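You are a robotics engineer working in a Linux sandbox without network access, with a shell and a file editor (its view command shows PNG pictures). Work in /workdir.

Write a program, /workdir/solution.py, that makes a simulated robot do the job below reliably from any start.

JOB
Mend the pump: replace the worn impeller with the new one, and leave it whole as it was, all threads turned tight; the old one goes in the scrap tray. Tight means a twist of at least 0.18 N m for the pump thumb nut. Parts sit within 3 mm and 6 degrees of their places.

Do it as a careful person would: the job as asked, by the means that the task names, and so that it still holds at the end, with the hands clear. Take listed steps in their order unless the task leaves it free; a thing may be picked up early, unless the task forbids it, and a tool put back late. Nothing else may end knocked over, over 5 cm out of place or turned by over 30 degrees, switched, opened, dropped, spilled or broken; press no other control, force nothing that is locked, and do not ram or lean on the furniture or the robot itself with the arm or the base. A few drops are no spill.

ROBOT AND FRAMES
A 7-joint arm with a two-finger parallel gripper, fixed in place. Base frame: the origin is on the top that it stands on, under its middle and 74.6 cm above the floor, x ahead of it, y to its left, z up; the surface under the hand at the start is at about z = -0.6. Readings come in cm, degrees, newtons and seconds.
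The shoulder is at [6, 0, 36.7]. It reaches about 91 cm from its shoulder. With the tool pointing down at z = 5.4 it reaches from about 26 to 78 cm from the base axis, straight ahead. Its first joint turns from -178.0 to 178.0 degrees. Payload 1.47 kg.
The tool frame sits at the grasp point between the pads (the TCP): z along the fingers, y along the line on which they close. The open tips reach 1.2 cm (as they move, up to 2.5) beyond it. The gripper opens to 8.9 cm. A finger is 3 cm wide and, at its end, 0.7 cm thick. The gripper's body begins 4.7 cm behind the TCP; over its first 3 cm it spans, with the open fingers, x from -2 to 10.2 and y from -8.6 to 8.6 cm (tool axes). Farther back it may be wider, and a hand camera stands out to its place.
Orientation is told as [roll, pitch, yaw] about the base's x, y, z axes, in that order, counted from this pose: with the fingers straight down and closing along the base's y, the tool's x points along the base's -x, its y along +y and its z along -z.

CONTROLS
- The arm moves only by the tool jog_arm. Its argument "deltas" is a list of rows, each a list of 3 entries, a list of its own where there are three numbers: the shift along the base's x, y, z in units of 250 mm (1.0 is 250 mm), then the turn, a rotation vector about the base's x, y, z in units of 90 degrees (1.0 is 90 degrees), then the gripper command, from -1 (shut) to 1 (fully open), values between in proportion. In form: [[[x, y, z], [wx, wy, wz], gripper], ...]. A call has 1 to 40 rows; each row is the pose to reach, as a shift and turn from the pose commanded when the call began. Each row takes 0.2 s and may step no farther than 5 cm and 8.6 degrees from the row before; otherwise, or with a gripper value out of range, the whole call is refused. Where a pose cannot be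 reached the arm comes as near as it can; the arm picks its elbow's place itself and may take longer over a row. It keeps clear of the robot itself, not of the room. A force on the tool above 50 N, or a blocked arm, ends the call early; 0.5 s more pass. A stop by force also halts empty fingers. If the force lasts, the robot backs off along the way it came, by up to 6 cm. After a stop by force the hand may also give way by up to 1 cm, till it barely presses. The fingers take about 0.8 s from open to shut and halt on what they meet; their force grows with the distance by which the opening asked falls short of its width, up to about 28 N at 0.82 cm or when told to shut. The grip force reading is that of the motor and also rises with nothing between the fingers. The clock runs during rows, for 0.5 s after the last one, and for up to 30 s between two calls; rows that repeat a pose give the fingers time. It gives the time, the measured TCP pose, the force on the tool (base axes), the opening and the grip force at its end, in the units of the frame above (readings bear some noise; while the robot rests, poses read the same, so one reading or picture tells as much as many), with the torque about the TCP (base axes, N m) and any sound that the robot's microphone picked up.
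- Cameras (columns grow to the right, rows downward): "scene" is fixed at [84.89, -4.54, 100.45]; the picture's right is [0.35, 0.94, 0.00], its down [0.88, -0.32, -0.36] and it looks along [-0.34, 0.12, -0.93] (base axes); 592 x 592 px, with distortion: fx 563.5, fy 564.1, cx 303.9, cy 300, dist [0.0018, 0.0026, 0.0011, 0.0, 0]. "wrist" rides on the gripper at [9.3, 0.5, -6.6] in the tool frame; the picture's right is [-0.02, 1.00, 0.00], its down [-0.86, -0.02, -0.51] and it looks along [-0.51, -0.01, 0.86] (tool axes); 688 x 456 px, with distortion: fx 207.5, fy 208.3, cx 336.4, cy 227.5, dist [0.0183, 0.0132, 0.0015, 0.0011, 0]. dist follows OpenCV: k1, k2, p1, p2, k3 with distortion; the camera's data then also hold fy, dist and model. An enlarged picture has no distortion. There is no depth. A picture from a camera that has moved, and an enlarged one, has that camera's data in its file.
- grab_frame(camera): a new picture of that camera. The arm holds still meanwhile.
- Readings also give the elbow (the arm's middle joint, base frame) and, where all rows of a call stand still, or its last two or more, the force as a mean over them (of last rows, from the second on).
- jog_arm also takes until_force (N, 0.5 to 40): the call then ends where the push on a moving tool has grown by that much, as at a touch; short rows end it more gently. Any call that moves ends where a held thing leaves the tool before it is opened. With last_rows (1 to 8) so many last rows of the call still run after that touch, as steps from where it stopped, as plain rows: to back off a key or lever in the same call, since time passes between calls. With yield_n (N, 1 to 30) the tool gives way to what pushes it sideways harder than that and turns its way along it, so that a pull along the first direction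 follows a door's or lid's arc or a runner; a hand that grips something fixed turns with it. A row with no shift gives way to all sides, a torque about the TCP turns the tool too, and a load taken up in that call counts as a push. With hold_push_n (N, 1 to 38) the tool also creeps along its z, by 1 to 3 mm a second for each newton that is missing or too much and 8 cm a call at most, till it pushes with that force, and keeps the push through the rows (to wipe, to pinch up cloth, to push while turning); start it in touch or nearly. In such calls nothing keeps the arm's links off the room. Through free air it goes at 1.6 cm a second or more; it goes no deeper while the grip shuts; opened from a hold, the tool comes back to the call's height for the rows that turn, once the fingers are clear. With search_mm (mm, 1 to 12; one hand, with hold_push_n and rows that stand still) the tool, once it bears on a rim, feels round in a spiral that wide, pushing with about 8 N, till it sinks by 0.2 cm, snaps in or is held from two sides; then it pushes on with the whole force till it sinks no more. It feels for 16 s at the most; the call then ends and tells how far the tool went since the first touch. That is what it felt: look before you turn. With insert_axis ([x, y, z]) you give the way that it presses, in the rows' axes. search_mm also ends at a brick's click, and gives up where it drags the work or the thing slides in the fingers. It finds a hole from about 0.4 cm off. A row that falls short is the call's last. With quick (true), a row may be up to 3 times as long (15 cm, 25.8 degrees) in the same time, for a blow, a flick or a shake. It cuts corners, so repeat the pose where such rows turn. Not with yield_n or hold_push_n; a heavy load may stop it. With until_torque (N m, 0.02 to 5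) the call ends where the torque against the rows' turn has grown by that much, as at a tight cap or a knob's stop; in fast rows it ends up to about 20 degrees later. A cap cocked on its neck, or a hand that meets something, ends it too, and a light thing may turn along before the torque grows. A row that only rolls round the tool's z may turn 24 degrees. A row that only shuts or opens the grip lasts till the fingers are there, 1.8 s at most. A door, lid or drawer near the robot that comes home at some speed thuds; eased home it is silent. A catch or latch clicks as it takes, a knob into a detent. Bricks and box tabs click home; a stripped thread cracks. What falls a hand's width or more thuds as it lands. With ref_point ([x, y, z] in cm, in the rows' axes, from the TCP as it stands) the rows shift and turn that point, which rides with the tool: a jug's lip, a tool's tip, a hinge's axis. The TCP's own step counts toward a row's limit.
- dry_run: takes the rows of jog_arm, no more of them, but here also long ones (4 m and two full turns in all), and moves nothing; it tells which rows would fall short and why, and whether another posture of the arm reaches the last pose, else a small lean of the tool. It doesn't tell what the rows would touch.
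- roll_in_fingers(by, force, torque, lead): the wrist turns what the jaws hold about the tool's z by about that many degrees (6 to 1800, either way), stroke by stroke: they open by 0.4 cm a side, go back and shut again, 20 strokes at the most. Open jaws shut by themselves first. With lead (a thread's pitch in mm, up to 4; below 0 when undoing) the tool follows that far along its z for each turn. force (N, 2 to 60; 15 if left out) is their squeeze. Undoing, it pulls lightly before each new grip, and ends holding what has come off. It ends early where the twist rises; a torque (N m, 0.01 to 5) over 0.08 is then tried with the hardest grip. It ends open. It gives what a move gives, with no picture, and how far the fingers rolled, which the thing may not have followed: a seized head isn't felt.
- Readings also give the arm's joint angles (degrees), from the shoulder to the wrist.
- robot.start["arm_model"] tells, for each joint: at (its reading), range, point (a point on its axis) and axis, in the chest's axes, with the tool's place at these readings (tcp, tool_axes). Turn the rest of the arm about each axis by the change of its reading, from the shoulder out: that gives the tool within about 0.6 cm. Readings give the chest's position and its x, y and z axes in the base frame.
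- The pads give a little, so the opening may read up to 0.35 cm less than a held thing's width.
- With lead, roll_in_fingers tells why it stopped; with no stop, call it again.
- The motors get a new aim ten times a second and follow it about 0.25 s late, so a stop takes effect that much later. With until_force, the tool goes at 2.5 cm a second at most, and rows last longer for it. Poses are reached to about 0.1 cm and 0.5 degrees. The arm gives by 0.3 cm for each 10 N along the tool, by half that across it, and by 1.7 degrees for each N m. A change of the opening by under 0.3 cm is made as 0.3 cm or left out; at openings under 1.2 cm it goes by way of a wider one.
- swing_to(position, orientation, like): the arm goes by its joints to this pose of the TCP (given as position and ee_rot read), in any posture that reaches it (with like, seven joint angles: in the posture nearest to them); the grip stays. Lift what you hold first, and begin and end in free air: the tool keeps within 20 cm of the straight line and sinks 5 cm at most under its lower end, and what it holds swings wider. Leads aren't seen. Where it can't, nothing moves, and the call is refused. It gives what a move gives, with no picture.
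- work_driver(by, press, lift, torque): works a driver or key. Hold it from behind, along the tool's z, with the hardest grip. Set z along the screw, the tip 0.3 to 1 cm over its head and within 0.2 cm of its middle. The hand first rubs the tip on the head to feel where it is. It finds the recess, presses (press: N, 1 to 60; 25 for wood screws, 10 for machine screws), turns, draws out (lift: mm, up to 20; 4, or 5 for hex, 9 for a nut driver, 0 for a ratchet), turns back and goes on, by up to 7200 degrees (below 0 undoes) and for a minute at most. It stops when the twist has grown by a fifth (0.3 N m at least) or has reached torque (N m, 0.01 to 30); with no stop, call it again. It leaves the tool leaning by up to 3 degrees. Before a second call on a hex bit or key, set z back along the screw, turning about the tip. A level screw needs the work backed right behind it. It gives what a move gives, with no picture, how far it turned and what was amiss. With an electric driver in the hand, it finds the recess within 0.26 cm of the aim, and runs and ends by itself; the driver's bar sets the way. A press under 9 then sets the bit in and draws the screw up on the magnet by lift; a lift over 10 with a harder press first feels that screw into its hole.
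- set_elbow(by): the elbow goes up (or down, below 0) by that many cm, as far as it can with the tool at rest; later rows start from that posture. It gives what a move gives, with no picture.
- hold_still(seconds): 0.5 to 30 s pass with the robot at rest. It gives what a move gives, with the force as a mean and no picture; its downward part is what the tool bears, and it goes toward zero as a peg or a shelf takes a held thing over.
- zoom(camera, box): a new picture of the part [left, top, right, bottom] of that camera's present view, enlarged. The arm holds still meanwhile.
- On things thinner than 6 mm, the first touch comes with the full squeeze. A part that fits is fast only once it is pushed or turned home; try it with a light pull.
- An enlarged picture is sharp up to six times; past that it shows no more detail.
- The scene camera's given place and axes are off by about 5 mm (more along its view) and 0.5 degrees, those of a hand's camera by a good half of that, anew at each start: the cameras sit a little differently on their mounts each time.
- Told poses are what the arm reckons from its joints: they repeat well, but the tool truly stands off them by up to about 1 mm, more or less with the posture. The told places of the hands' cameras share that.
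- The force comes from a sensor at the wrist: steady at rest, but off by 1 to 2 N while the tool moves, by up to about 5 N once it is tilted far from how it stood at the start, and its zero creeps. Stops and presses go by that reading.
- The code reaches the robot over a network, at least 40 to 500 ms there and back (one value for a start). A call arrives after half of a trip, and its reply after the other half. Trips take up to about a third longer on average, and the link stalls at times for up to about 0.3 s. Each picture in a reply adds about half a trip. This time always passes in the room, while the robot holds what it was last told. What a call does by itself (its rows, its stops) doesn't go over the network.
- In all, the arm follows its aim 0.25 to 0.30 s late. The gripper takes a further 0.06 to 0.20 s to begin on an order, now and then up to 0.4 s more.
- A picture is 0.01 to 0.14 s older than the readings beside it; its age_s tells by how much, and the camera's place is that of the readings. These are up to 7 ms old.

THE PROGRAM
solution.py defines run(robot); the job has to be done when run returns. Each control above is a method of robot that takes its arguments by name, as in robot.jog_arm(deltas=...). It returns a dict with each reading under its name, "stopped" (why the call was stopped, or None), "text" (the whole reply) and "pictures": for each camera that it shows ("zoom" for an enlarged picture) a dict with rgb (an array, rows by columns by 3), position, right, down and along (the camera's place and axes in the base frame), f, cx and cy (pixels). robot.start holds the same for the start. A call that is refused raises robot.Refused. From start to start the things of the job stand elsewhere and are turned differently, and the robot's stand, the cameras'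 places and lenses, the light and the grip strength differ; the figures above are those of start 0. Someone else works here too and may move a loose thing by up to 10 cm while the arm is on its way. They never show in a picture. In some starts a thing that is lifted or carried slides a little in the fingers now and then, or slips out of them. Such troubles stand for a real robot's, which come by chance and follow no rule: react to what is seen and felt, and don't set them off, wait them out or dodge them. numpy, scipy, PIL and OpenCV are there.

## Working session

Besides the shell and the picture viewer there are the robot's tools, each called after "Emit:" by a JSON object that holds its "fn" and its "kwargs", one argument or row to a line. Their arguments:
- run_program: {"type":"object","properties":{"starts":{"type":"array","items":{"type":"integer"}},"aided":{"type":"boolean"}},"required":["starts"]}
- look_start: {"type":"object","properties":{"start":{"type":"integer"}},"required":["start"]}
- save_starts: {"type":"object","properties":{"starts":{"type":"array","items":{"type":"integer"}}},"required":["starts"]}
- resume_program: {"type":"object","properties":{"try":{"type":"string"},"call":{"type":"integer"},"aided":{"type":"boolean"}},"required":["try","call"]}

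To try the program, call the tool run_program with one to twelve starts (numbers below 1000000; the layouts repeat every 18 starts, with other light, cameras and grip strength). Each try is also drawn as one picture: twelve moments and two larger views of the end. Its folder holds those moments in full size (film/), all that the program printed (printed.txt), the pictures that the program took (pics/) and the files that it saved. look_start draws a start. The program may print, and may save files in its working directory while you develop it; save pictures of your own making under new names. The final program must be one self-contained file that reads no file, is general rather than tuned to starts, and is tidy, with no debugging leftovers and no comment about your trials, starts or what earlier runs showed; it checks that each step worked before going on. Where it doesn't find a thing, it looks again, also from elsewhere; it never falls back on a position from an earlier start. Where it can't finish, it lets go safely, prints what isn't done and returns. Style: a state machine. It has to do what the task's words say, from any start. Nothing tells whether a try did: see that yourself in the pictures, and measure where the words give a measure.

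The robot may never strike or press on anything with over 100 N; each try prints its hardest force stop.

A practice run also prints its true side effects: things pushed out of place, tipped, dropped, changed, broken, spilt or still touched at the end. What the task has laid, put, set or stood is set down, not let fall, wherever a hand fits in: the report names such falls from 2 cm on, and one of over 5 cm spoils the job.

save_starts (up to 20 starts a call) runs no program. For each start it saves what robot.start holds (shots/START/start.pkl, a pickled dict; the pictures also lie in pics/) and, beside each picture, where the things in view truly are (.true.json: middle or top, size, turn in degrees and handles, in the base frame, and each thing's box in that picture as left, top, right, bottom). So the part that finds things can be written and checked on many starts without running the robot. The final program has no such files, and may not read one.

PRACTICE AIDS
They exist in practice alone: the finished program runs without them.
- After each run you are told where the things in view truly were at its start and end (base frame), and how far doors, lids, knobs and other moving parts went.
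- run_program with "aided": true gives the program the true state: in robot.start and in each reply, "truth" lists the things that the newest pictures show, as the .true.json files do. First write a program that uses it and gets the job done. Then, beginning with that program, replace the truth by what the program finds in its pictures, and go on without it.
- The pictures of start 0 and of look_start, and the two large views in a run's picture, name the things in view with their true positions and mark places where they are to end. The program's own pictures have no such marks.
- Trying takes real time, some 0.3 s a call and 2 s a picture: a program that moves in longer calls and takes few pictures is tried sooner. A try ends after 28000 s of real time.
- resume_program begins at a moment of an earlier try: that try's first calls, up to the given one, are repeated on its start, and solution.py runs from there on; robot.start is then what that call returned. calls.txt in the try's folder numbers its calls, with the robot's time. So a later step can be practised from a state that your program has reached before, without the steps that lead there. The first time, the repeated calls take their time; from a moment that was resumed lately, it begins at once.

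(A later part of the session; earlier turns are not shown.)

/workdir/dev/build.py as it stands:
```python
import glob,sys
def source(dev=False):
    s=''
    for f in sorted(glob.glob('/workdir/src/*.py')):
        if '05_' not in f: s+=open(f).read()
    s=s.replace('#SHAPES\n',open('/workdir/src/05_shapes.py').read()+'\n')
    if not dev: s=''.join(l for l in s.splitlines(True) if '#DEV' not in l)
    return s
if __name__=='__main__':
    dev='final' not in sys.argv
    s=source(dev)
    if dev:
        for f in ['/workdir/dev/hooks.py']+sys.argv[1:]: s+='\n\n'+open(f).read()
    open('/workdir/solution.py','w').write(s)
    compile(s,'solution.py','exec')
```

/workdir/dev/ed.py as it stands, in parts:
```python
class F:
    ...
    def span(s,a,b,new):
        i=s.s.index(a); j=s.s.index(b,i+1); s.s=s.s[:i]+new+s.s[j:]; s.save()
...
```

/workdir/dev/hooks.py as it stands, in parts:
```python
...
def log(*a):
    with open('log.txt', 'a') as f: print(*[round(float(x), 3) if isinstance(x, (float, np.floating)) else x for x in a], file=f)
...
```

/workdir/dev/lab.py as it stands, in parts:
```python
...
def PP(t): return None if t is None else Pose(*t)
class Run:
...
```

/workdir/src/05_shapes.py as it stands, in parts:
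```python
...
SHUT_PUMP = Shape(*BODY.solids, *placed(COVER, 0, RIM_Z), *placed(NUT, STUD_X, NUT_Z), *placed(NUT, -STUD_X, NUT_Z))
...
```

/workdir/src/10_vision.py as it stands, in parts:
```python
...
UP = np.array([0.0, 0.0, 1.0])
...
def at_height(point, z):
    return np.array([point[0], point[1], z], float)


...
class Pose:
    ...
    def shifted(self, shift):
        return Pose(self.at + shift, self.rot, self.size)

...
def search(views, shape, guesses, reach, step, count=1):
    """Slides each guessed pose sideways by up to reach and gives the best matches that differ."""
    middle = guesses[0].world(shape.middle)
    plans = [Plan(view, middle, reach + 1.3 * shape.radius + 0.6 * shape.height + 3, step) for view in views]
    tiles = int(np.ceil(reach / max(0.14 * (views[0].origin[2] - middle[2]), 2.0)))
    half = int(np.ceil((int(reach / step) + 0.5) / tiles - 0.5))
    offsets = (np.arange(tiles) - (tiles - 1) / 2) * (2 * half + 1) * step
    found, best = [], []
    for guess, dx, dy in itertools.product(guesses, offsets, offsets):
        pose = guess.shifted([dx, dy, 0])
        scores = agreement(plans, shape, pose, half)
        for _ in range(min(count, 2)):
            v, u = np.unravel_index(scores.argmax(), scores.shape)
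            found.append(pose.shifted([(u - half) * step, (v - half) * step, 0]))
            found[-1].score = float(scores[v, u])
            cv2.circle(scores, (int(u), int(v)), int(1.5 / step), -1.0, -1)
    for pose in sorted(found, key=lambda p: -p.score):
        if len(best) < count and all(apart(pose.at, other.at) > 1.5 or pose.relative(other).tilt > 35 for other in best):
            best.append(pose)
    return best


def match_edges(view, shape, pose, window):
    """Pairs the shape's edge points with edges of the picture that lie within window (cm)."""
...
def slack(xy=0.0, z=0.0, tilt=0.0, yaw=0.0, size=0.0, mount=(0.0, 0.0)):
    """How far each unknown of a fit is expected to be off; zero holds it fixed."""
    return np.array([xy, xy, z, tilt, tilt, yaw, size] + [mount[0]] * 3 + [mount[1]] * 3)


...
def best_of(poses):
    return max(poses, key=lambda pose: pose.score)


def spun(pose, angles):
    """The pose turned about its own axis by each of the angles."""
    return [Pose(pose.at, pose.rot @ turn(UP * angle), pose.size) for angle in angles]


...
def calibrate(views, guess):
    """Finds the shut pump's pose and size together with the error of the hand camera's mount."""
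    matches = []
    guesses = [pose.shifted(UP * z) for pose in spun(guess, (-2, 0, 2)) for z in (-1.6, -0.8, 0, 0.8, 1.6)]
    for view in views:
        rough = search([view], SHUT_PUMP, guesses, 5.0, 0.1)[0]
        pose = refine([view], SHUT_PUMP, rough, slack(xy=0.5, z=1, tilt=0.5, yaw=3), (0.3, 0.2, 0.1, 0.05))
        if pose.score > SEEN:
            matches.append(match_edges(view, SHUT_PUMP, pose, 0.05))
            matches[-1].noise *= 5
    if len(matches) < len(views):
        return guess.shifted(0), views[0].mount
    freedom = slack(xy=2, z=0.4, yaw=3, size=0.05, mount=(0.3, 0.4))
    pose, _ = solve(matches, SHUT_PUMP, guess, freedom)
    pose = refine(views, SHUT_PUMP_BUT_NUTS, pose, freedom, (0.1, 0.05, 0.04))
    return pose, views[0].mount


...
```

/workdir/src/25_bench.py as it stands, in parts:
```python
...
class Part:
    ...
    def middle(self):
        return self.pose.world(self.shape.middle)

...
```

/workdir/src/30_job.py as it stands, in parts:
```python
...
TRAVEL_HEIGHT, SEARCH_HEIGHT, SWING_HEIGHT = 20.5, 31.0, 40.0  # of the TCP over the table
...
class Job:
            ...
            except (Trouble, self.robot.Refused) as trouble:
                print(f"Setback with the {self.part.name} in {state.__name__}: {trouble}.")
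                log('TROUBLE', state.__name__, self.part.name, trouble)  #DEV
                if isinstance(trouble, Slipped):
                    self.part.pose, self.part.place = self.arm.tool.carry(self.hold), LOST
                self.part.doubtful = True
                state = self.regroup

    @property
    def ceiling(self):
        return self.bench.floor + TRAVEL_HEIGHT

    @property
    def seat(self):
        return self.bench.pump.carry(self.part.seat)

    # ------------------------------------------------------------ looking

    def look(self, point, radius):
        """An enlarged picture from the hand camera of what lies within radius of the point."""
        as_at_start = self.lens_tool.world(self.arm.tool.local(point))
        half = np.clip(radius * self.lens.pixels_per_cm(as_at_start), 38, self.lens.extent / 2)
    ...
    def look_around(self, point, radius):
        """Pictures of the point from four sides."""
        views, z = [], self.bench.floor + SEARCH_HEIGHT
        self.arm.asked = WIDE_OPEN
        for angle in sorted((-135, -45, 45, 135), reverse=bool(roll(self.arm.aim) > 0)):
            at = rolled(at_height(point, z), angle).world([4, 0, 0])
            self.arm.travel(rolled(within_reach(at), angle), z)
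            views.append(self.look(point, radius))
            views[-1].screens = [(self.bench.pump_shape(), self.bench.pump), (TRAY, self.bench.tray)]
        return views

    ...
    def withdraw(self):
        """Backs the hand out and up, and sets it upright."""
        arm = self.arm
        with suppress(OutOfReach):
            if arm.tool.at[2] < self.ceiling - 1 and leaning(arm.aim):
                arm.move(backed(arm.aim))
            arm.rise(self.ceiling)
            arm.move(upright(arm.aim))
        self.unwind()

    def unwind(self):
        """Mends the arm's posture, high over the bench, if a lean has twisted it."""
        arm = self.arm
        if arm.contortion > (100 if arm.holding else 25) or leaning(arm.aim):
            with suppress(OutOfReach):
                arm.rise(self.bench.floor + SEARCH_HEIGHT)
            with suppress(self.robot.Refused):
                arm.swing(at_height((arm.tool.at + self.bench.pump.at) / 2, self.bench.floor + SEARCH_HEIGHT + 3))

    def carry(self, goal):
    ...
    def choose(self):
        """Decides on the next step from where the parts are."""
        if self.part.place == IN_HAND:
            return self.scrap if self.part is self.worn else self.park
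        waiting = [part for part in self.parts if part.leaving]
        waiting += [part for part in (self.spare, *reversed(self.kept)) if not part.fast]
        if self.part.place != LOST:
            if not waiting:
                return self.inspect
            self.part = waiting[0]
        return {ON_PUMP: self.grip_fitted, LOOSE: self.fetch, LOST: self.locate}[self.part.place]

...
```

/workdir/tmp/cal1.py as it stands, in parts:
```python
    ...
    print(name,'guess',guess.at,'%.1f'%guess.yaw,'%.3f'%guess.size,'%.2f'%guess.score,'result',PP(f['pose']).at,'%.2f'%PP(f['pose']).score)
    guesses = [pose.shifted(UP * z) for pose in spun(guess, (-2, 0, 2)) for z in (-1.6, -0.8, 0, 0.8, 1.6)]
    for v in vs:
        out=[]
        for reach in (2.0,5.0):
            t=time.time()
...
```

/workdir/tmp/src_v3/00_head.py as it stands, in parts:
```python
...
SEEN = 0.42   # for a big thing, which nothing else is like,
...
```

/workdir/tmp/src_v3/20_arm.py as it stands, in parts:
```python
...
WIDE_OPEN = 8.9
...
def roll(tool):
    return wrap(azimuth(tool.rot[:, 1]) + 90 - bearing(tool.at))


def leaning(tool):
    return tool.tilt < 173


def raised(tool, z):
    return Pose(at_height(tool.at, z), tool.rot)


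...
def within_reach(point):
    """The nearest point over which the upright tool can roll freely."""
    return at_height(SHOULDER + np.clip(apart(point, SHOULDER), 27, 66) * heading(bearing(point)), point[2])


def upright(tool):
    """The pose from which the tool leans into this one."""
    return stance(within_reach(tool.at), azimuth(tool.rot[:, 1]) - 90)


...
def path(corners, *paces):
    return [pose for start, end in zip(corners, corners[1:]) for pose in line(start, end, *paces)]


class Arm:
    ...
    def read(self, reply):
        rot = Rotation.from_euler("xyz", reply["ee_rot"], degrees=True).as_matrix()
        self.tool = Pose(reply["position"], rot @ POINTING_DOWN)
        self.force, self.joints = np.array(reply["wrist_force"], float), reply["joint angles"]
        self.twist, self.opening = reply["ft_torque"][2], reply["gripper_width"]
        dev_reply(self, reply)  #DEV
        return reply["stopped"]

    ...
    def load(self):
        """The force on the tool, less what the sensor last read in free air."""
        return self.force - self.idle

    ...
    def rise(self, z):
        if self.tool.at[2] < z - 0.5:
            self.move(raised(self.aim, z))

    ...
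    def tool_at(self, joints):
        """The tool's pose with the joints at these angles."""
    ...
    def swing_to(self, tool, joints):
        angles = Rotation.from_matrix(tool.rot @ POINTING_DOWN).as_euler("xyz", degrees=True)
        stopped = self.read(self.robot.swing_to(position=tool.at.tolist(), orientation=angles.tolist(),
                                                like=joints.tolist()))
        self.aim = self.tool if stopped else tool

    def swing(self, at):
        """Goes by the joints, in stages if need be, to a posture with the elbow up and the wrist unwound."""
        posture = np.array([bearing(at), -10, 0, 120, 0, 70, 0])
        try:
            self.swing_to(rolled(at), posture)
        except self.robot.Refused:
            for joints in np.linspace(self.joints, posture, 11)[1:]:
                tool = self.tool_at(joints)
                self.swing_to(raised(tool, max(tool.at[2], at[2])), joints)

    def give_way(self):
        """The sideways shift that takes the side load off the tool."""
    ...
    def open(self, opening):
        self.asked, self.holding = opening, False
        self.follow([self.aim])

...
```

```bash
cd /workdir && cp -r src tmp/src_v4 && python3 - <<'E'
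import sys; sys.path.insert(0,'dev'); from ed import F
f=F('10')
f.rep('''    tiles = int(np.ceil(reach / max(0.14 * (views[0].origin[2] - middle[2]), 2.0)))
''','''    # A shape looks different when it is slid far, the more so the taller it is; hence it is drawn anew for each tile.
    tile_reach = (views[0].origin[2] - middle[2]) * min(0.14, 5 * step / shape.height)
    tiles = 2 * int(reach / max(tile_reach, 0.5) / 2 + 0.5) + 1
''')
f.rep('''    guesses = [pose.shifted(UP * z) for pose in spun(guess, (-2, 0, 2)) for z in (-1.6, -0.8, 0, 0.8, 1.6)]
    for view in views:
        rough = search([view], SHUT_PUMP, guesses, 5.0, 0.1)[0]
''','''    guesses = [guess.shifted(UP * z) for z in np.linspace(-2, 2, 7)]
    for view in views:
        rough = search([view], SHUT_PUMP, guesses, 4.5, 0.1)[0]
        rough = search([view], SHUT_PUMP, spun(rough, range(-6, 7)), 0.4, 0.1)[0]
''')
E
cat > tmp/cal2.py <<'E'
exec(open('/workdir/dev/lab.py').read())
rng=np.random.default_rng(int(sys.argv[1]))
_ref=refine
def refine(*a,**k):
    p=_ref(*a,**k); S.append('%.2f'%p.score); return p
for name in sys.argv[2:]:
    r=Run(name); f=[f for f in r.fits if f['tag']=='pump' and len(f['ns'])==4][0]
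    for k in (0,1):
        guess=PP(f['before']); vs=[r.view(n) for n in f['ns']]; S=[]
        if k: guess=spun(guess.shifted([*rng.uniform(-2,2,2),0]),[rng.uniform(-3,3)])[0]
        t=time.time(); p,m=calibrate(vs,guess)
        print(name,k,' '.join(S),p.at.round(2),'%.1f %.3f'%(p.yaw,p.size),m.round(2),'%.0fs'%(time.time()-t),flush=True)
E
(OMP_NUM_THREADS=1 python3 tmp/cal2.py 1 $(cd runs; ls -d 024_*) > tmp/c1.txt 2>&1 &) ; OMP_NUM_THREADS=1 python3 tmp/cal2.py 2 $(cd runs; ls -d 025_*) > tmp/c2.txt 2>&1; sleep 15; cat tmp/c1.txt tmp/c2.txt
```

```text
024_start0 0 0.84 0.86 0.81 0.81 0.78 [44.25 10.32 -0.38] 112.3 1.010 [-0.    0.17 -0.07 -0.03  0.38 -0.14] 11s
024_start0 1 0.85 0.86 0.81 0.81 0.77 [44.25 10.32 -0.38] 112.3 1.010 [-0.    0.17 -0.07 -0.03  0.38 -0.14] 11s
024_start10 0 0.88 0.90 0.86 0.90 0.85 [ 30.72 -32.4   -0.39] 116.0 0.971 [-0.15 -0.17 -0.32 -0.07  0.18  0.41] 11s
024_start10 1 0.88 0.90 0.86 0.90 0.85 [ 30.72 -32.4   -0.39] 116.0 0.971 [-0.15 -0.17 -0.32 -0.07  0.18  0.41] 11s
024_start11 0 0.89 0.85 0.84 0.82 0.82 [47.24 28.02  0.93] 36.3 0.974 [ 0.04  0.5  -1.04 -0.07  0.28  0.16] 11s
024_start11 1 0.89 0.86 0.83 0.82 0.82 [47.24 28.02  0.93] 36.3 0.974 [ 0.04  0.5  -1.04 -0.07  0.28  0.16] 11s
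024_start13 0 0.81 0.78 0.75 0.76 0.76 [44.43 28.51 -0.27] 153.5 0.992 [-0.23  0.36  0.12 -0.21 -0.1  -0.  ] 11s
024_start13 1 0.80 0.78 0.74 0.76 0.76 [44.43 28.51 -0.26] 153.5 0.992 [-0.23  0.36  0.12 -0.21 -0.1  -0.  ] 11s
024_start14 0 0.88 0.86 0.84 0.78 0.83 [52.06 17.4   0.23] 53.2 0.987 [-0.13  0.2  -0.48 -0.27 -0.15 -0.17] 10s
024_start14 1 0.88 0.86 0.84 0.78 0.83 [52.06 17.4   0.23] 53.2 0.987 [-0.13  0.2  -0.48 -0.27 -0.15 -0.17] 11s
024_start16 0 0.86 0.86 0.90 0.83 0.82 [42.62 20.17 -0.84] 88.6 0.972 [ 0.08  0.04 -0.01 -0.05  0.19 -0.62] 11s
024_start16 1 0.86 0.86 0.90 0.83 0.82 [42.62 20.17 -0.84] 88.6 0.972 [ 0.08  0.04 -0.01 -0.05  0.19 -0.62] 11s
024_start3 0 0.85 0.80 0.88 0.86 0.80 [52.08 30.66 -0.32] 130.2 0.977 [ 0.04  0.37  0.31 -0.17 -0.06 -0.37] 11s
024_start3 1 0.85 0.80 0.88 0.86 0.80 [52.08 30.66 -0.32] 130.2 0.977 [ 0.04  0.37  0.31 -0.17 -0.06 -0.37] 12s
024_start4 0 0.87 0.85 0.83 0.84 0.82 [40.76 10.71 -1.69] 164.4 1.030 [ 0.03 -0.52  0.34 -0.14  0.04 -0.14] 11s
024_start4 1 0.87 0.85 0.83 0.84 0.82 [40.76 10.71 -1.69] 164.4 1.030 [ 0.03 -0.52  0.34 -0.14  0.04 -0.14] 12s
024_start5 0 0.82 0.81 0.77 0.83 0.79 [41.31 19.14 -0.14] 128.8 1.006 [-0.38  0.04 -0.32 -0.46 -0.21 -0.01] 11s
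024_start5 1 0.82 0.80 0.77 0.83 0.79 [41.31 19.14 -0.14] 128.8 1.006 [-0.38  0.04 -0.32 -0.46 -0.21 -0.01] 11s
024_start7 0 0.89 0.90 0.85 0.86 0.83 [52.36 12.88 -0.43] 167.5 0.993 [-0.05 -0.06  0.04 -0.12  0.12 -0.07] 11s
024_start7 1 0.89 0.90 0.41 0.86 [51.63 11.28  0.06] 170.7 0.995 [0. 0. 0. 0. 0. 0.] 10s
024_start8 0 0.89 0.86 0.86 0.84 0.83 [ 44.7  -28.44  -0.43] 142.7 1.015 [ 0.18 -0.32 -0.07 -0.04 -0.3   0.23] 10s
024_start8 1 0.89 0.86 0.86 0.85 0.83 [ 44.7  -28.44  -0.43] 142.7 1.015 [ 0.18 -0.32 -0.07 -0.04 -0.3   0.23] 10s
024_start9 0 0.86 0.78 0.76 0.75 0.84 [41.04  2.04  0.61] 34.0 0.961 [ 0.09  0.08 -0.35 -0.03 -0.09  0.13] 11s
024_start9 1 0.86 0.78 0.76 0.39 [42.32  2.71  0.57] 37.1 0.952 [0. 0. 0. 0. 0. 0.] 10s
025_start19 0 0.84 0.87 0.85 0.81 0.80 [47.93 20.05 -1.86] -0.3 1.011 [-0.03 -0.4   0.8  -0.37 -0.16 -0.02] 11s
025_start19 1 0.84 0.87 0.85 0.60 0.80 [47.93 20.05 -1.86] -0.3 1.011 [-0.03 -0.4   0.8  -0.37 -0.16 -0.02] 11s
025_start20 0 0.87 0.88 0.86 0.85 0.82 [43.89 18.8   0.43] 13.6 1.004 [-0.37  0.12  0.21  0.06 -0.06  0.3 ] 11s
025_start20 1 0.87 0.88 0.86 0.85 0.82 [43.89 18.8   0.43] 13.6 1.004 [-0.37  0.12  0.21  0.06 -0.06  0.3 ] 10s
025_start24 0 0.87 0.83 0.85 0.84 0.83 [37.77 19.02 -0.17] 119.6 1.011 [ 0.24  0.03 -0.11 -0.32  0.38  0.24] 11s
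025_start24 1 0.87 0.83 0.85 0.84 0.83 [37.77 19.02 -0.17] 119.6 1.011 [ 0.24  0.03 -0.11 -0.32  0.38  0.24] 11s
025_start30 0 0.79 0.79 0.75 0.80 0.80 [45.25  3.76 -0.64] 31.8 1.030 [ 0.19 -0.28  0.17 -0.09  0.1  -0.39] 11s
025_start30 1 0.79 0.79 0.74 0.81 0.80 [45.25  3.76 -0.64] 31.8 1.030 [ 0.19 -0.28  0.17 -0.09  0.1  -0.39] 10s
025_start33 0 0.82 0.82 0.82 0.75 0.81 [51.27 30.98  0.14] 14.6 1.037 [ 0.19  0.09  0.18 -0.15  0.04  0.14] 10s
025_start33 1 0.82 0.83 0.82 0.76 0.82 [51.27 30.98  0.14] 14.6 1.037 [ 0.19  0.09  0.18 -0.15  0.04  0.14] 11s
025_start35 0 0.90 0.84 0.85 0.84 0.83 [45.17 17.63 -0.16] 38.3 0.984 [-0.1   0.32 -0.07 -0.18 -0.04 -0.  ] 11s
025_start35 1 0.90 0.84 0.85 0.84 0.83 [45.17 17.63 -0.15] 38.3 0.984 [-0.1   0.32 -0.07 -0.18 -0.04  0.  ] 11s
025_start36 0 0.87 0.89 0.85 0.86 0.84 [44.31 10.38 -0.62] 112.5 1.009 [-0.05 -0.11 -0.38 -0.28  0.17 -0.17] 11s
025_start36 1 0.86 0.89 0.85 0.86 0.84 [44.31 10.38 -0.62] 112.5 1.009 [-0.05 -0.11 -0.38 -0.28  0.17 -0.17] 11s
025_start39 0 0.87 0.84 0.89 0.87 0.83 [52.05 30.69  0.33] 130.4 0.974 [-0.16  0.4  -0.72  0.25  0.42  0.05] 12s
025_start39 1 0.87 0.84 0.89 0.88 0.83 [52.05 30.69  0.32] 130.4 0.974 [-0.16  0.4  -0.72  0.25  0.42  0.05] 11s
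025_start41 0 0.82 0.78 0.76 0.76 0.76 [41.3  19.19 -0.51] 128.6 1.000 [-0.29 -0.07 -0.26 -0.14  0.3   0.12] 10s
025_start41 1 0.82 0.78 0.76 0.76 0.76 [41.3  19.19 -0.51] 128.6 1.000 [-0.29 -0.07 -0.26 -0.14  0.3   0.12] 11s
025_start43 0 0.85 0.87 0.82 0.83 0.79 [52.38 12.91 -0.38] 167.4 0.998 [ 0.07 -0.05  0.04 -0.46 -0.36 -0.07] 11s
025_start43 1 0.85 0.87 0.82 0.83 0.79 [52.38 12.91 -0.38] 167.4 0.998 [ 0.07 -0.05  0.04 -0.46 -0.36 -0.07] 11s
025_start44 0 0.84 0.81 0.36 0.82 [ 44.09 -28.61  -0.08] 142.6 1.007 [0. 0. 0. 0. 0. 0.] 10s
025_start44 1 0.84 0.81 0.79 0.82 0.81 [ 44.7  -28.43   0.41] 142.8 1.015 [-0.38  0.05 -0.07  0.11  0.33 -0.16] 10s
025_start49 0 0.87 0.86 0.87 0.86 0.83 [44.45 28.56 -0.75] 153.4 0.989 [ 0.04 -0.07  0.3  -0.09 -0.08 -0.19] 11s
025_start49 1 0.87 0.86 0.87 0.86 0.83 [44.45 28.56 -0.75] 153.4 0.989 [ 0.04 -0.07  0.3  -0.09 -0.08 -0.19] 11s
```

```bash
cd /workdir && grep -n -E "TROUBLE|STATE" runs/025_start20/log.txt | head -20; grep -n -B8 -A6 "does not reach" runs/025_start44/log.txt | cut -c1-260 | head -40
```

```text
2:STATE survey thumb nut call 0 t 0.0
6:STATE measure thumb nut call 3 t 4.3
12:TROUBLE measure thumb nut the pump is not where it was seen
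13:STATE regroup thumb nut call 11 t 23.2
14:STATE survey thumb nut call 11 t 23.2
24:TROUBLE survey thumb nut it found no way there; nothing moved
25:STATE regroup thumb nut call 22 t 39.3
26:STATE survey thumb nut call 22 t 39.3
29:STATE measure thumb nut call 24 t 42.7
35:TROUBLE measure thumb nut the pump is not where it was seen
36:STATE regroup thumb nut call 32 t 61.5
37:STATE survey thumb nut call 32 t 61.5
47:TROUBLE survey thumb nut it found no way there; nothing moved
48:STATE regroup thumb nut call 43 t 76.8
49:STATE survey thumb nut call 43 t 76.8
52:STATE measure thumb nut call 45 t 80.2
58:TROUBLE measure thumb nut the pump is not where it was seen
59:STATE regroup thumb nut call 53 t 98.6
60:STATE survey thumb nut call 53 t 98.6
70:TROUBLE survey thumb nut it found no way there; nothing moved
10-   . 10 23.2 arrive<move [47.04, -28.15, 21.08] [-0.2, 0.1, -81.7] F [-0.2, -0.1, 0.0] T -0.01 w 8.88 J [-164  -23  126  119   24   50 -150]
11-  FIT 11 pump score 0.81 [ 44.7  -28.43   8.12] yaw 142.8 tilt 0.0 d(tool) [ 0.09  0.64 -0.49] TRUE [45.2, -27.8, 5.2] -37.0 0
12-   . 12 29.9 arrive<move [44.66, -28.45, 20.77] [0.1, 0.1, -126.4] F [-0.2, -0.4, 0.3] T 0.0 w 0.0 J [-153  -27  113  123   33   51 -113]
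13-   . 13 34.1 feel<measure [44.68, -28.45, 17.76] [0.1, 0.1, -126.3] F [-0.2, -0.1, 1.0] T 0.0 w 0.0 stopped in row 18: FORCE's line, as far al J [-157  -30  117  123   37   48 -116]
14-   . 14 35.2 strain<feel [44.67, -28.45, 17.76] [0.1, 0.1, -126.3] F [-1.0, 0.7, 2.9] T 0.0 w 0.0 J [-157  -30  118  123   37   48 -116]
15-   . 15 36.2 strain<feel [44.68, -28.45, 17.75] [0.0, 0.1, -126.3] F [-1.8, 1.7, 5.5] T 0.0 w 0.0 J [-157  -30  118  123   37   48 -116]
16-calibrated [ 44.7  -28.43  -0.09] 142.791 1.015 [-0.33 -0.2   0.37  0.11  0.33 -0.16] [-0.  -0.  -0.5]
17-   . 16 40.1 arrive<move [49.85, -41.5, 30.93] [0.0, 0.1, 163.7] F [-0.2, -0.4, 0.2] T 0.0 w 8.88 out of reach, approached as far as the arm can: row 16 (row 16: joint 1 at its end (1 is at the shoulder); sho J [-175  -63   91   79   64   94  -59]
18:TROUBLE measure thumb nut the arm does not reach that far
19-STATE regroup thumb nut call 16 t 40.1
20-   . 17 41.1 arrive<move [49.87, -41.46, 30.94] [0.0, 0.2, 163.8] F [0.0, -0.3, 0.3] T 0.0 w 8.88 J [-175  -63   91   79   64   94  -59]
21-   . 18 44.6 swing_to<swing [47.3, -34.96, 33.92] [0.0, 0.0, 139.8] F [-0.4, -0.3, 0.3] T 0.01 w 8.88 J [-40  13  -1  98   0  68   0]
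22-   . 19 46.8 arrive<move [40.67, -25.45, 20.41] [-0.1, 0.2, 143.9] F [-0.5, -0.1, 0.4] T 0.0 w 8.88 J [-37   3   0 136   0  41   0]
23-  FIT 20 pump score 0.81 [ 44.71 -28.41   7.62] yaw 142.7 tilt 0.0 d(tool) [-0.   -0.02  0.  ] TRUE [45.2, -27.8, 5.2] -37.0 0
24-STATE choose thumb nut call 20 t 46.8
```

```bash
cd /workdir && cat > dev/joints.py <<'E'
import sys,glob,re,numpy as np
for a in sys.argv[1:]:
  for f in sorted(glob.glob('/workdir/runs/%s_start*/log.txt'%a)):
    J=[];n=0
    for l in open(f):
        m=re.search(r' J \[(.*)\]',l)
        if m: J.append([int(x) for x in m[1].split()]); n+='out of reach' in l
    J=np.array(J); print(f.split('/')[-2],len(J),'short',n,' '.join('J%d %d..%d'%(k+1,J[:,k].min(),J[:,k].max()) for k in range(7)))
E
python3 dev/joints.py 024 025; sed -n 1,12p runs/025_start44/log.txt | cut -c1-220; sed -n 12,26p runs/025_start20/log.txt | cut -c1-220; python3 -c "
import pickle; print(pickle.load(open('shots/0/start.pkl','rb'))['arm_model']['range'])"
```

```text
024_start0 426 short 0 J1 -143..106 J2 -54..72 J3 -76..164 J4 52..153 J5 -61..59 J6 5..85 J7 -148..147
024_start10 420 short 0 J1 -143..34 J2 -51..65 J3 -33..116 J4 61..177 J5 -84..46 J6 -5..91 J7 -148..152
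024_start11 455 short 0 J1 -53..78 J2 -47..74 J3 -35..95 J4 49..162 J5 -71..20 J6 2..80 J7 -140..160
024_start13 443 short 0 J1 -94..102 J2 -51..67 J3 -27..106 J4 61..170 J5 -64..47 J6 -5..95 J7 -132..141
024_start14 435 short 0 J1 -59..108 J2 -52..72 J3 -76..98 J4 52..166 J5 -76..30 J6 2..91 J7 -150..165
024_start16 393 short 0 J1 -52..55 J2 -43..53 J3 -3..96 J4 90..154 J5 -67..31 J6 6..79 J7 -145..156
024_start3 517 short 0 J1 -41..60 J2 -46..67 J3 -28..76 J4 60..179 J5 -169..25 J6 -78..83 J7 -142..165
024_start4 422 short 0 J1 -56..88 J2 -46..53 J3 -67..40 J4 92..174 J5 -40..38 J6 2..86 J7 -143..153
024_start5 447 short 0 J1 -63..87 J2 -53..54 J3 -53..124 J4 89..176 J5 -80..66 J6 -4..79 J7 -148..149
024_start7 420 short 0 J1 -122..88 J2 -53..74 J3 -35..140 J4 51..174 J5 -39..68 J6 -8..93 J7 -154..137
024_start8 425 short 4 J1 -164..20 J2 -70..74 J3 -53..127 J4 19..174 J5 -31..88 J6 -6..96 J7 -174..130
024_start9 427 short 0 J1 -133..60 J2 -54..48 J3 -16..125 J4 96..175 J5 -70..51 J6 6..93 J7 -148..149
025_start19 98 short 0 J1 -68..103 J2 -36..48 J3 -6..105 J4 101..137 J5 -54..11 J6 45..88 J7 -133..141
025_start20 114 short 0 J1 -26..95 J2 -36..10 J3 0..57 J4 111..138 J5 -13..23 J6 44..79 J7 -138..123
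025_start24 98 short 0 J1 -43..105 J2 -37..-4 J3 -28..49 J4 122..149 J5 -9..30 J6 41..79 J7 -136..140
025_start30 98 short 0 J1 -59..89 J2 -44..-2 J3 -65..32 J4 118..147 J5 -40..16 J6 41..87 J7 -141..141
025_start33 98 short 0 J1 -44..102 J2 -36..45 J3 -44..70 J4 79..137 J5 -44..2 J6 51..88 J7 -141..144
025_start35 411 short 0 J1 -122..171 J2 -56..71 J3 -135..162 J4 78..170 J5 -58..75 J6 0..82 J7 -165..147
025_start36 98 short 0 J1 -56..90 J2 -36..2 J3 -17..40 J4 116..143 J5 -3..17 J6 42..79 J7 -135..141
025_start39 424 short 0 J1 -119..167 J2 -59..70 J3 -125..158 J4 60..158 J5 -69..70 J6 1..92 J7 -149..146
025_start41 98 short 0 J1 -54..93 J2 -36..0 J3 -18..47 J4 118..145 J5 -4..24 J6 42..79 J7 -136..140
025_start43 98 short 0 J1 -123..93 J2 -52..15 J3 -6..138 J4 98..137 J5 -4..52 J6 47..91 J7 -146..141
025_start44 425 short 1 J1 -175..12 J2 -63..71 J3 -27..126 J4 52..174 J5 -47..64 J6 -6..94 J7 -150..153
025_start49 98 short 0 J1 -44..104 J2 -36..64 J3 -1..104 J4 96..137 J5 -66..13 J6 46..98 J7 -146..141
   . 0 0.0 __init__<__init__ [11.53, -36.18, 32.77] [-0.1, 0.0, 0.0] F [0.0, -0.1, 0.0] T 0.0 w 8.88 J [-87 -20   5 137   2  63  97]
STATE survey thumb nut call 0 t 0.0
   . 1 1.5 arrive<move [11.55, -36.15, 40.0] [-0.1, 0.0, 0.0] F [0.0, -0.1, -0.2] T 0.0 w 8.88 J [-86 -22   4 127   2  75  97]
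   . 2 4.2 swing_to<swing [-7.33, -26.86, 39.99] [-0.2, -0.1, 63.7] F [0.0, -0.1, 0.3] T -0.01 w 8.88 J [-113  -35   -3  136   -1   79    1]
survey [(array([ 44.09, -28.61,  -0.08]), np.float32(0.79716814)), (array([ 54.92, -50.75,   0.  ]), np.float32(0.7625929)), (array([ 26.62, -11.15,   0.76]), np.float32(0.8118167))]
STATE measure thumb nut call 3 t 4.2
   . 4 12.5 arrive<move [43.29, -22.69, 28.12] [0.0, 0.0, 7.9] F [-0.3, -0.5, 0.1] T 0.0 w 8.88 J [-123  -38   80  126   42   68  109]
   . 6 16.1 arrive<move [47.03, -28.22, 21.1] [0.1, -0.1, 98.2] F [0.0, 0.0, 0.3] T 0.0 w 8.88 J [-156  -28  117  118   32   53   25]
   . 8 19.6 arrive<move [43.24, -22.65, 28.14] [0.1, 0.0, -171.9] F [0.2, -0.5, 0.0] T 0.0 w 8.88 J [-148    7  118  128   -8   55  -33]
   . 10 23.2 arrive<move [47.04, -28.15, 21.08] [-0.2, 0.1, -81.7] F [-0.2, -0.1, 0.0] T -0.01 w 8.88 J [-164  -23  126  119   24   50 -150]
  FIT 11 pump score 0.81 [ 44.7  -28.43   8.12] yaw 142.8 tilt 0.0 d(tool) [ 0.09  0.64 -0.49] TRUE [45.2, -27.8, 5.2] -37.0 0
   . 12 29.9 arrive<move [44.66, -28.45, 20.77] [0.1, 0.1, -126.4] F [-0.2, -0.4, 0.3] T 0.0 w 0.0 J [-153  -27  113  123   33   51 -113]
TROUBLE measure thumb nut the pump is not where it was seen
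STATE regroup thumb nut call 11 t 23.2
STATE survey thumb nut call 11 t 23.2
   . 12 29.5 arrive<move [44.42, 22.95, 40.01] [-0.1, 0.0, -17.1] F [0.0, -0.4, -0.1] T 0.01 w 8.87 J [ -17   -9   45  112    6   75 -137]
   . 14 30.9 swing_to<swing [39.97, 28.77, 39.98] [-0.1, -0.2, -21.1] F [0.5, 0.1, -0.1] T 0.02 w 8.87 J [  -1   -9   39  112    5   75 -123]
   . 15 32.1 swing_to<swing [34.63, 33.7, 39.97] [0.0, -0.7, -24.6] F [-0.5, -0.9, 0.0] T 0.0 w 8.87 J [  12   -9   35  113    5   74 -110]
   . 16 33.2 swing_to<swing [28.61, 37.82, 40.03] [0.2, -0.8, -28.4] F [-0.2, -0.3, 0.4] T -0.01 w 8.87 J [ 26  -9  31 113   4  74 -96]
   . 17 34.4 swing_to<swing [22.05, 40.77, 40.01] [0.5, -0.7, -32.4] F [0.4, -0.1, 0.1] T -0.01 w 8.87 J [ 41  -9  26 114   3  74 -82]
   . 18 35.6 swing_to<swing [15.05, 42.69, 39.94] [0.5, -0.6, -35.8] F [-0.1, 0.7, -0.4] T -0.01 w 8.87 J [ 55  -9  22 114   3  74 -68]
   . 19 36.8 swing_to<swing [7.94, 43.34, 40.02] [0.6, 0.0, -39.9] F [-0.1, 0.3, -0.2] T 0.01 w 8.87 J [ 67 -10  19 115   3  74 -55]
   . 20 38.1 swing_to<swing [0.79, 42.86, 40.01] [0.6, 0.1, -43.5] F [0.0, 0.0, 0.0] T -0.01 w 8.87 J [ 80 -10  16 115   2  74 -42]
   . 21 39.3 swing_to<swing [-6.08, 41.22, 39.94] [0.5, 0.2, -47.1] F [-0.1, 0.3, 0.3] T 0.0 w 8.87 J [ 94 -10  11 116   2  74 -28]
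TROUBLE survey thumb nut it found no way there; nothing moved
STATE regroup thumb nut call 22 t 39.3
STATE survey thumb nut call 22 t 39.3
[[-175.0, 175.0], [-116.0, 118.0], [-175.0, 175.0], [-3.0, 181.0], [-175.0, 175.0], [-95.0, 178.0], [-175.0, 175.0]]
```

```bash
cd /workdir && grep -n -B3 -A2 "out of reach" runs/024_start8/log.txt | cut -c1-250; cat runs/024_start8/out.txt; grep -E "swing|STATE" runs/025_start35/log.txt | cut -c1-150 | head -30; awk '/ J \[/{match($0,/J \[ *-?[0-9]+/); s=substr($0,RSTART+3,RLENGTH-3)+0; if (s>150) print NR, $4, $5,$6,$7, s}' runs/025_start35/log.txt | head
```

```text
277-  FIT 247 worn impeller lying score 0.88 [ 55.41 -50.07   1.36] yaw 134.9 tilt 0.0 d(tool) [-0.    0.01  0.04] TRUE [55.4, -50.0, 1.4] -45.0 0
278-STATE choose worn impeller call 247 t 494.2
279-STATE locate new impeller call 247 t 494.2
280:   . 248 496.3 arrive<move [55.37, -50.0, 28.58] [-0.1, 0.1, 134.9] F [0.4, -0.1, -0.5] T 0.0 w 8.88 out of reach, approached as far as the arm can: row 3 (row 3: the arm is stretched; short by 2.4 cm and 0.0 de J [-46  62   4  29  -3  89   0]
281-TROUBLE locate new impeller the arm does not reach that far
282-STATE regroup new impeller call 248 t 496.3
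283-STATE choose new impeller call 248 t 496.3
284-STATE locate new impeller call 248 t 496.3
285:   . 249 497.4 arrive<move [55.24, -49.87, 29.02] [-0.1, 0.0, 135.0] F [0.2, -0.2, -0.4] T 0.0 w 8.88 out of reach, approached as far as the arm can: row 1 (row 1: the arm is stretched; short by 1.8 cm and 0.0 de J [-46  61   4  30  -3  89   0]
286-TROUBLE locate new impeller the arm does not reach that far
287-STATE regroup new impeller call 249 t 497.4
288-STATE choose new impeller call 249 t 497.4
289-STATE locate new impeller call 249 t 497.4
290:   . 250 498.5 arrive<move [55.16, -49.81, 29.92] [-0.1, 0.0, 135.0] F [-0.2, -0.2, -0.1] T 0.0 w 8.88 out of reach, approached as far as the arm can: row 1 (row 1: the arm is stretched; short by 1.0 cm and 0.0 de J [-46  64   3  22  -3  94   0]
291-TROUBLE locate new impeller the arm does not reach that far
292-STATE regroup new impeller call 250 t 498.5
293-STATE choose new impeller call 250 t 498.5
294-STATE locate new impeller call 250 t 498.5
295:   . 251 499.6 arrive<move [55.08, -49.67, 30.24] [-0.1, 0.0, 135.0] F [-0.1, -0.3, -0.3] T 0.0 w 8.88 out of reach, approached as far as the arm can: row 1 (row 1: the arm is stretched; short by 0.7 cm and 0.0 de J [-46  66   3  19  -3  96   0]
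296-TROUBLE locate new impeller the arm does not reach that far
297-STATE regroup new impeller call 251 t 499.6
Setback with the new impeller in locate: the arm does not reach that far.
Setback with the new impeller in locate: the arm does not reach that far.
Setback with the new impeller in locate: the arm does not reach that far.
Setback with the new impeller in locate: the arm does not reach that far.
The pump is mended and the worn impeller lies in the scrap tray.
STATE survey thumb nut call 0 t 0.0
   . 2 5.5 swing_to<swing [25.88, -22.43, 39.96] [-0.2, -0.1, 131.4] F [-0.2, 0.1, 0.0] T 0.0 w 8.88 J [-49 -35   0 136   0  79   0]
STATE measure thumb nut call 3 t 5.5
STATE choose thumb nut call 17 t 46.0
STATE grip_fitted thumb nut call 17 t 46.0
STATE unscrew thumb nut call 26 t 65.9
STATE park thumb nut call 65 t 145.4
STATE choose thumb nut call 75 t 170.9
STATE grip_fitted thumb nut call 75 t 170.9
STATE unscrew thumb nut call 84 t 190.7
STATE park thumb nut call 124 t 277.1
STATE choose thumb nut call 134 t 302.3
STATE grip_fitted cover call 134 t 302.3
STATE pull_off cover call 143 t 318.5
STATE choose cover call 144 t 320.6
STATE park cover call 144 t 320.6
STATE choose cover call 154 t 350.3
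STATE grip_fitted strainer call 154 t 350.3
STATE pull_off strainer call 163 t 366.8
STATE choose strainer call 164 t 369.4
STATE park strainer call 164 t 369.4
STATE choose strainer call 174 t 394.5
STATE grip_fitted shaft cap call 174 t 394.5
STATE pull_off shaft cap call 183 t 409.7
STATE choose shaft cap call 186 t 414.3
STATE park shaft cap call 186 t 414.3
   . 197 442.1 swing_to<swing [45.58, 26.13, 33.76] [0.0, 0.0, -146.6] F [-0.1, -0.2, -0.4] T -0.02 w 2.84 J [ 27   0   6 115   0  65   0]
STATE choose shaft cap call 198 t 442.1
STATE grip_fitted worn impeller call 198 t 442.1
STATE pull_off worn impeller call 207 t 458.2
399 arrive<move [20.2, 35.75, 20.27] 169
426 arrive<move [31.21, 25.65, 20.28] 154
440 arrive<move [32.77, 23.58, 20.28] 155
441 arrive<move [32.77, 23.57, 20.28] 155
444 arrive<move [28.69, 23.9, 30.79] 171
445 arrive<move [32.95, 27.56, 30.8] 160
446 arrive<move [36.65, 23.34, 30.71] 152
447 arrive<move [32.43, 19.53, 30.76] 165
449 arrive<move [31.95, 20.45, 30.77] 166
450 arrive<move [36.15, 24.28, 30.81] 154
```

```bash
cd /workdir && python3 - <<'E'
import sys; sys.path.insert(0,'dev'); from ed import F
f=F('10')
f.span('''    matches = []
    guesses = [guess.shifted''','''    freedom = slack(xy=2, z=0.4''','''
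    def sighting(view, guesses, reach):
        rough = search([view], SHUT_PUMP, guesses, reach, 0.1)[0]
        return refine([view], SHUT_PUMP, rough, slack(xy=0.5, z=1, tilt=0.5, yaw=3), (0.3, 0.3, 0.2, 0.1, 0.05))

    clearest = best_of(sighting(view, [guess.shifted(UP * z) for z in np.linspace(-2, 2, 7)], 4.5) for view in views)
    poses = [sighting(view, spun(clearest, (-1, 0, 1)), 3.0) for view in views]
    if min(pose.score for pose in poses) < SEEN:
        return guess.shifted(0), views[0].mount
    matches = [match_edges(view, SHUT_PUMP, pose, 0.05) for view, pose in zip(views, poses)]
    for match in matches:
        match.noise *= 5
''')
f=F('20')
f.rep('''    @property
    def contortion(self):
        """How much of the last joint's range the posture has used up, with the tool upright."""
        return abs(self.joints[6] + roll(self.tool))
''','''    @property
    def wound_up(self):
        """Whether the posture, with the tool upright, leaves a joint too little of its range."""
        limits = (160, 160, 100) if self.holding else (125, 125, 25)
        return (np.abs([self.joints[0], self.joints[2], self.joints[6] + roll(self.tool)]) > limits).any()
''')
f.rep('''                tool = self.tool_at(joints)
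                self.swing_to(raised(tool, max(tool.at[2], at[2])), joints)
''','''                tool = self.tool_at(joints)
                with suppress(self.robot.Refused):
                    self.swing_to(raised(tool, max(tool.at[2], at[2])), joints)
''')
f=F('30')
f.rep('''        """Mends the arm's posture, high over the bench, if a lean has twisted it."""
        arm = self.arm
        if arm.contortion > (100 if arm.holding else 25) or leaning(arm.aim):
            with suppress(OutOfReach):
                arm.rise(self.bench.floor + SEARCH_HEIGHT)
            with suppress(self.robot.Refused):
                arm.swing(at_height((arm.tool.at + self.bench.pump.at) / 2, self.bench.floor + SEARCH_HEIGHT + 3))
''','''        """Mends the arm's posture, high over the bench, if its moves have twisted it."""
        arm = self.arm
        if arm.wound_up or leaning(arm.aim):
            with suppress(OutOfReach):
                arm.rise(self.bench.floor + SEARCH_HEIGHT)
            arm.swing(at_height((arm.tool.at + self.bench.pump.at) / 2, self.bench.floor + SEARCH_HEIGHT + 3))
''')
f.rep('''        arm.asked = WIDE_OPEN
        for height, angle, aside''','''        arm.swing(at_height(within_reach(bench.pump.at), SWING_HEIGHT))
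        arm.asked = WIDE_OPEN
        for height, angle, aside''')
f.rep('''        waiting = [part for part in self.parts if part.leaving]
''','''        self.unwind()
        waiting = [part for part in self.parts if part.leaving]
''')
E
sed -i "s/p.at.round(2),'%.1f %.3f'%(p.yaw,p.size),m.round(2),/p.at.round(2),/; s/print(name,k,' '.join(S)/print(name[2:],k,' '.join(x[2:] for x in S)/" tmp/cal2.py
(OMP_NUM_THREADS=1 python3 tmp/cal2.py 1 $(cd runs; ls -d 024_*) > tmp/c1.txt 2>&1 &) ; OMP_NUM_THREADS=1 python3 tmp/cal2.py 2 $(cd runs; ls -d 025_*) > tmp/c2.txt 2>&1; sleep 15; cat tmp/c1.txt tmp/c2.txt
```

```text
4_start0 0 85 86 81 81 85 86 81 81 77 [44.25 10.32 -0.38] 14s
4_start0 1 85 86 81 80 85 86 81 81 77 [44.25 10.32 -0.38] 14s
4_start10 0 88 90 86 90 88 90 86 90 85 [ 30.72 -32.4   -0.39] 13s
4_start10 1 88 90 86 90 88 90 86 90 85 [ 30.72 -32.4   -0.39] 14s
4_start11 0 89 86 83 82 89 86 83 82 82 [47.24 28.02  0.94] 12s
4_start11 1 89 86 83 82 89 86 83 82 82 [47.24 28.02  0.93] 12s
4_start13 0 81 79 75 76 80 78 75 76 76 [44.43 28.51 -0.26] 12s
4_start13 1 81 79 75 76 81 78 74 76 76 [44.43 28.51 -0.27] 12s
4_start14 0 88 86 84 78 88 86 84 78 83 [52.06 17.4   0.23] 12s
4_start14 1 88 86 83 78 88 86 84 78 83 [52.06 17.4   0.23] 12s
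4_start16 0 86 86 90 83 86 86 90 83 82 [42.62 20.17 -0.84] 13s
4_start16 1 86 86 90 83 86 86 90 83 82 [42.62 20.17 -0.84] 12s
4_start3 0 85 80 88 86 85 80 88 86 80 [52.08 30.66 -0.32] 12s
4_start3 1 85 80 88 86 85 80 88 86 80 [52.08 30.66 -0.32] 13s
4_start4 0 87 85 83 84 87 85 83 84 82 [40.76 10.71 -1.69] 13s
4_start4 1 87 85 83 84 87 85 83 84 82 [40.76 10.71 -1.69] 14s
4_start5 0 82 80 77 83 82 80 78 83 79 [41.31 19.14 -0.14] 14s
4_start5 1 82 81 77 83 82 81 77 83 79 [41.31 19.14 -0.14] 15s
4_start7 0 89 90 85 86 89 90 85 86 83 [52.36 12.88 -0.43] 13s
4_start7 1 89 91 85 86 89 90 85 86 83 [52.36 12.88 -0.43] 15s
4_start8 0 89 86 86 85 89 86 86 85 83 [ 44.7  -28.44  -0.43] 15s
4_start8 1 89 86 86 85 89 86 86 85 83 [ 44.7  -28.44  -0.43] 14s
4_start9 0 84 78 76 75 84 78 77 74 84 [41.04  2.04  0.61] 14s
4_start9 1 84 78 76 74 84 78 76 75 84 [41.04  2.04  0.61] 15s
5_start19 0 84 87 85 81 84 87 85 81 80 [47.93 20.05 -1.86] 14s
5_start19 1 84 87 85 81 84 87 85 81 80 [47.93 20.05 -1.86] 14s
5_start20 0 87 88 87 85 87 88 86 85 82 [43.89 18.8   0.43] 15s
5_start20 1 87 88 86 85 87 88 86 85 82 [43.89 18.8   0.43] 13s
5_start24 0 87 82 85 84 87 82 85 84 83 [37.77 19.02 -0.17] 13s
5_start24 1 87 82 85 84 87 82 85 84 83 [37.77 19.02 -0.17] 12s
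5_start30 0 79 78 74 81 79 78 75 81 80 [45.25  3.76 -0.64] 12s
5_start30 1 79 78 74 80 79 79 75 81 80 [45.25  3.76 -0.64] 13s
5_start33 0 82 82 82 75 82 83 82 76 81 [51.27 30.98  0.14] 13s
5_start33 1 82 82 82 75 82 83 82 76 81 [51.27 30.98  0.14] 13s
5_start35 0 90 84 85 85 90 84 85 84 83 [45.17 17.63 -0.16] 13s
5_start35 1 90 84 85 85 90 84 85 85 83 [45.17 17.63 -0.15] 12s
5_start36 0 86 89 85 86 86 89 85 86 84 [44.31 10.38 -0.62] 12s
5_start36 1 86 89 85 86 86 89 85 86 84 [44.31 10.38 -0.62] 13s
5_start39 0 87 84 89 88 87 84 89 88 83 [52.05 30.69  0.33] 14s
5_start39 1 87 84 89 88 87 84 89 88 83 [52.05 30.69  0.33] 14s
5_start41 0 82 78 76 76 82 78 76 76 76 [41.3  19.19 -0.51] 14s
5_start41 1 82 78 76 76 82 78 76 76 76 [41.3  19.19 -0.51] 15s
5_start43 0 85 87 82 83 85 87 82 83 79 [52.38 12.91 -0.38] 13s
5_start43 1 85 87 82 83 85 87 82 83 79 [52.38 12.91 -0.38] 15s
5_start44 0 84 81 79 81 84 81 80 82 81 [ 44.7  -28.43   0.41] 15s
5_start44 1 84 81 79 82 84 81 80 82 81 [ 44.7  -28.43   0.41] 15s
5_start49 0 87 86 87 86 87 86 87 86 83 [44.45 28.56 -0.75] 15s
5_start49 1 87 85 87 86 87 86 87 86 83 [44.45 28.56 -0.75] 15s
```

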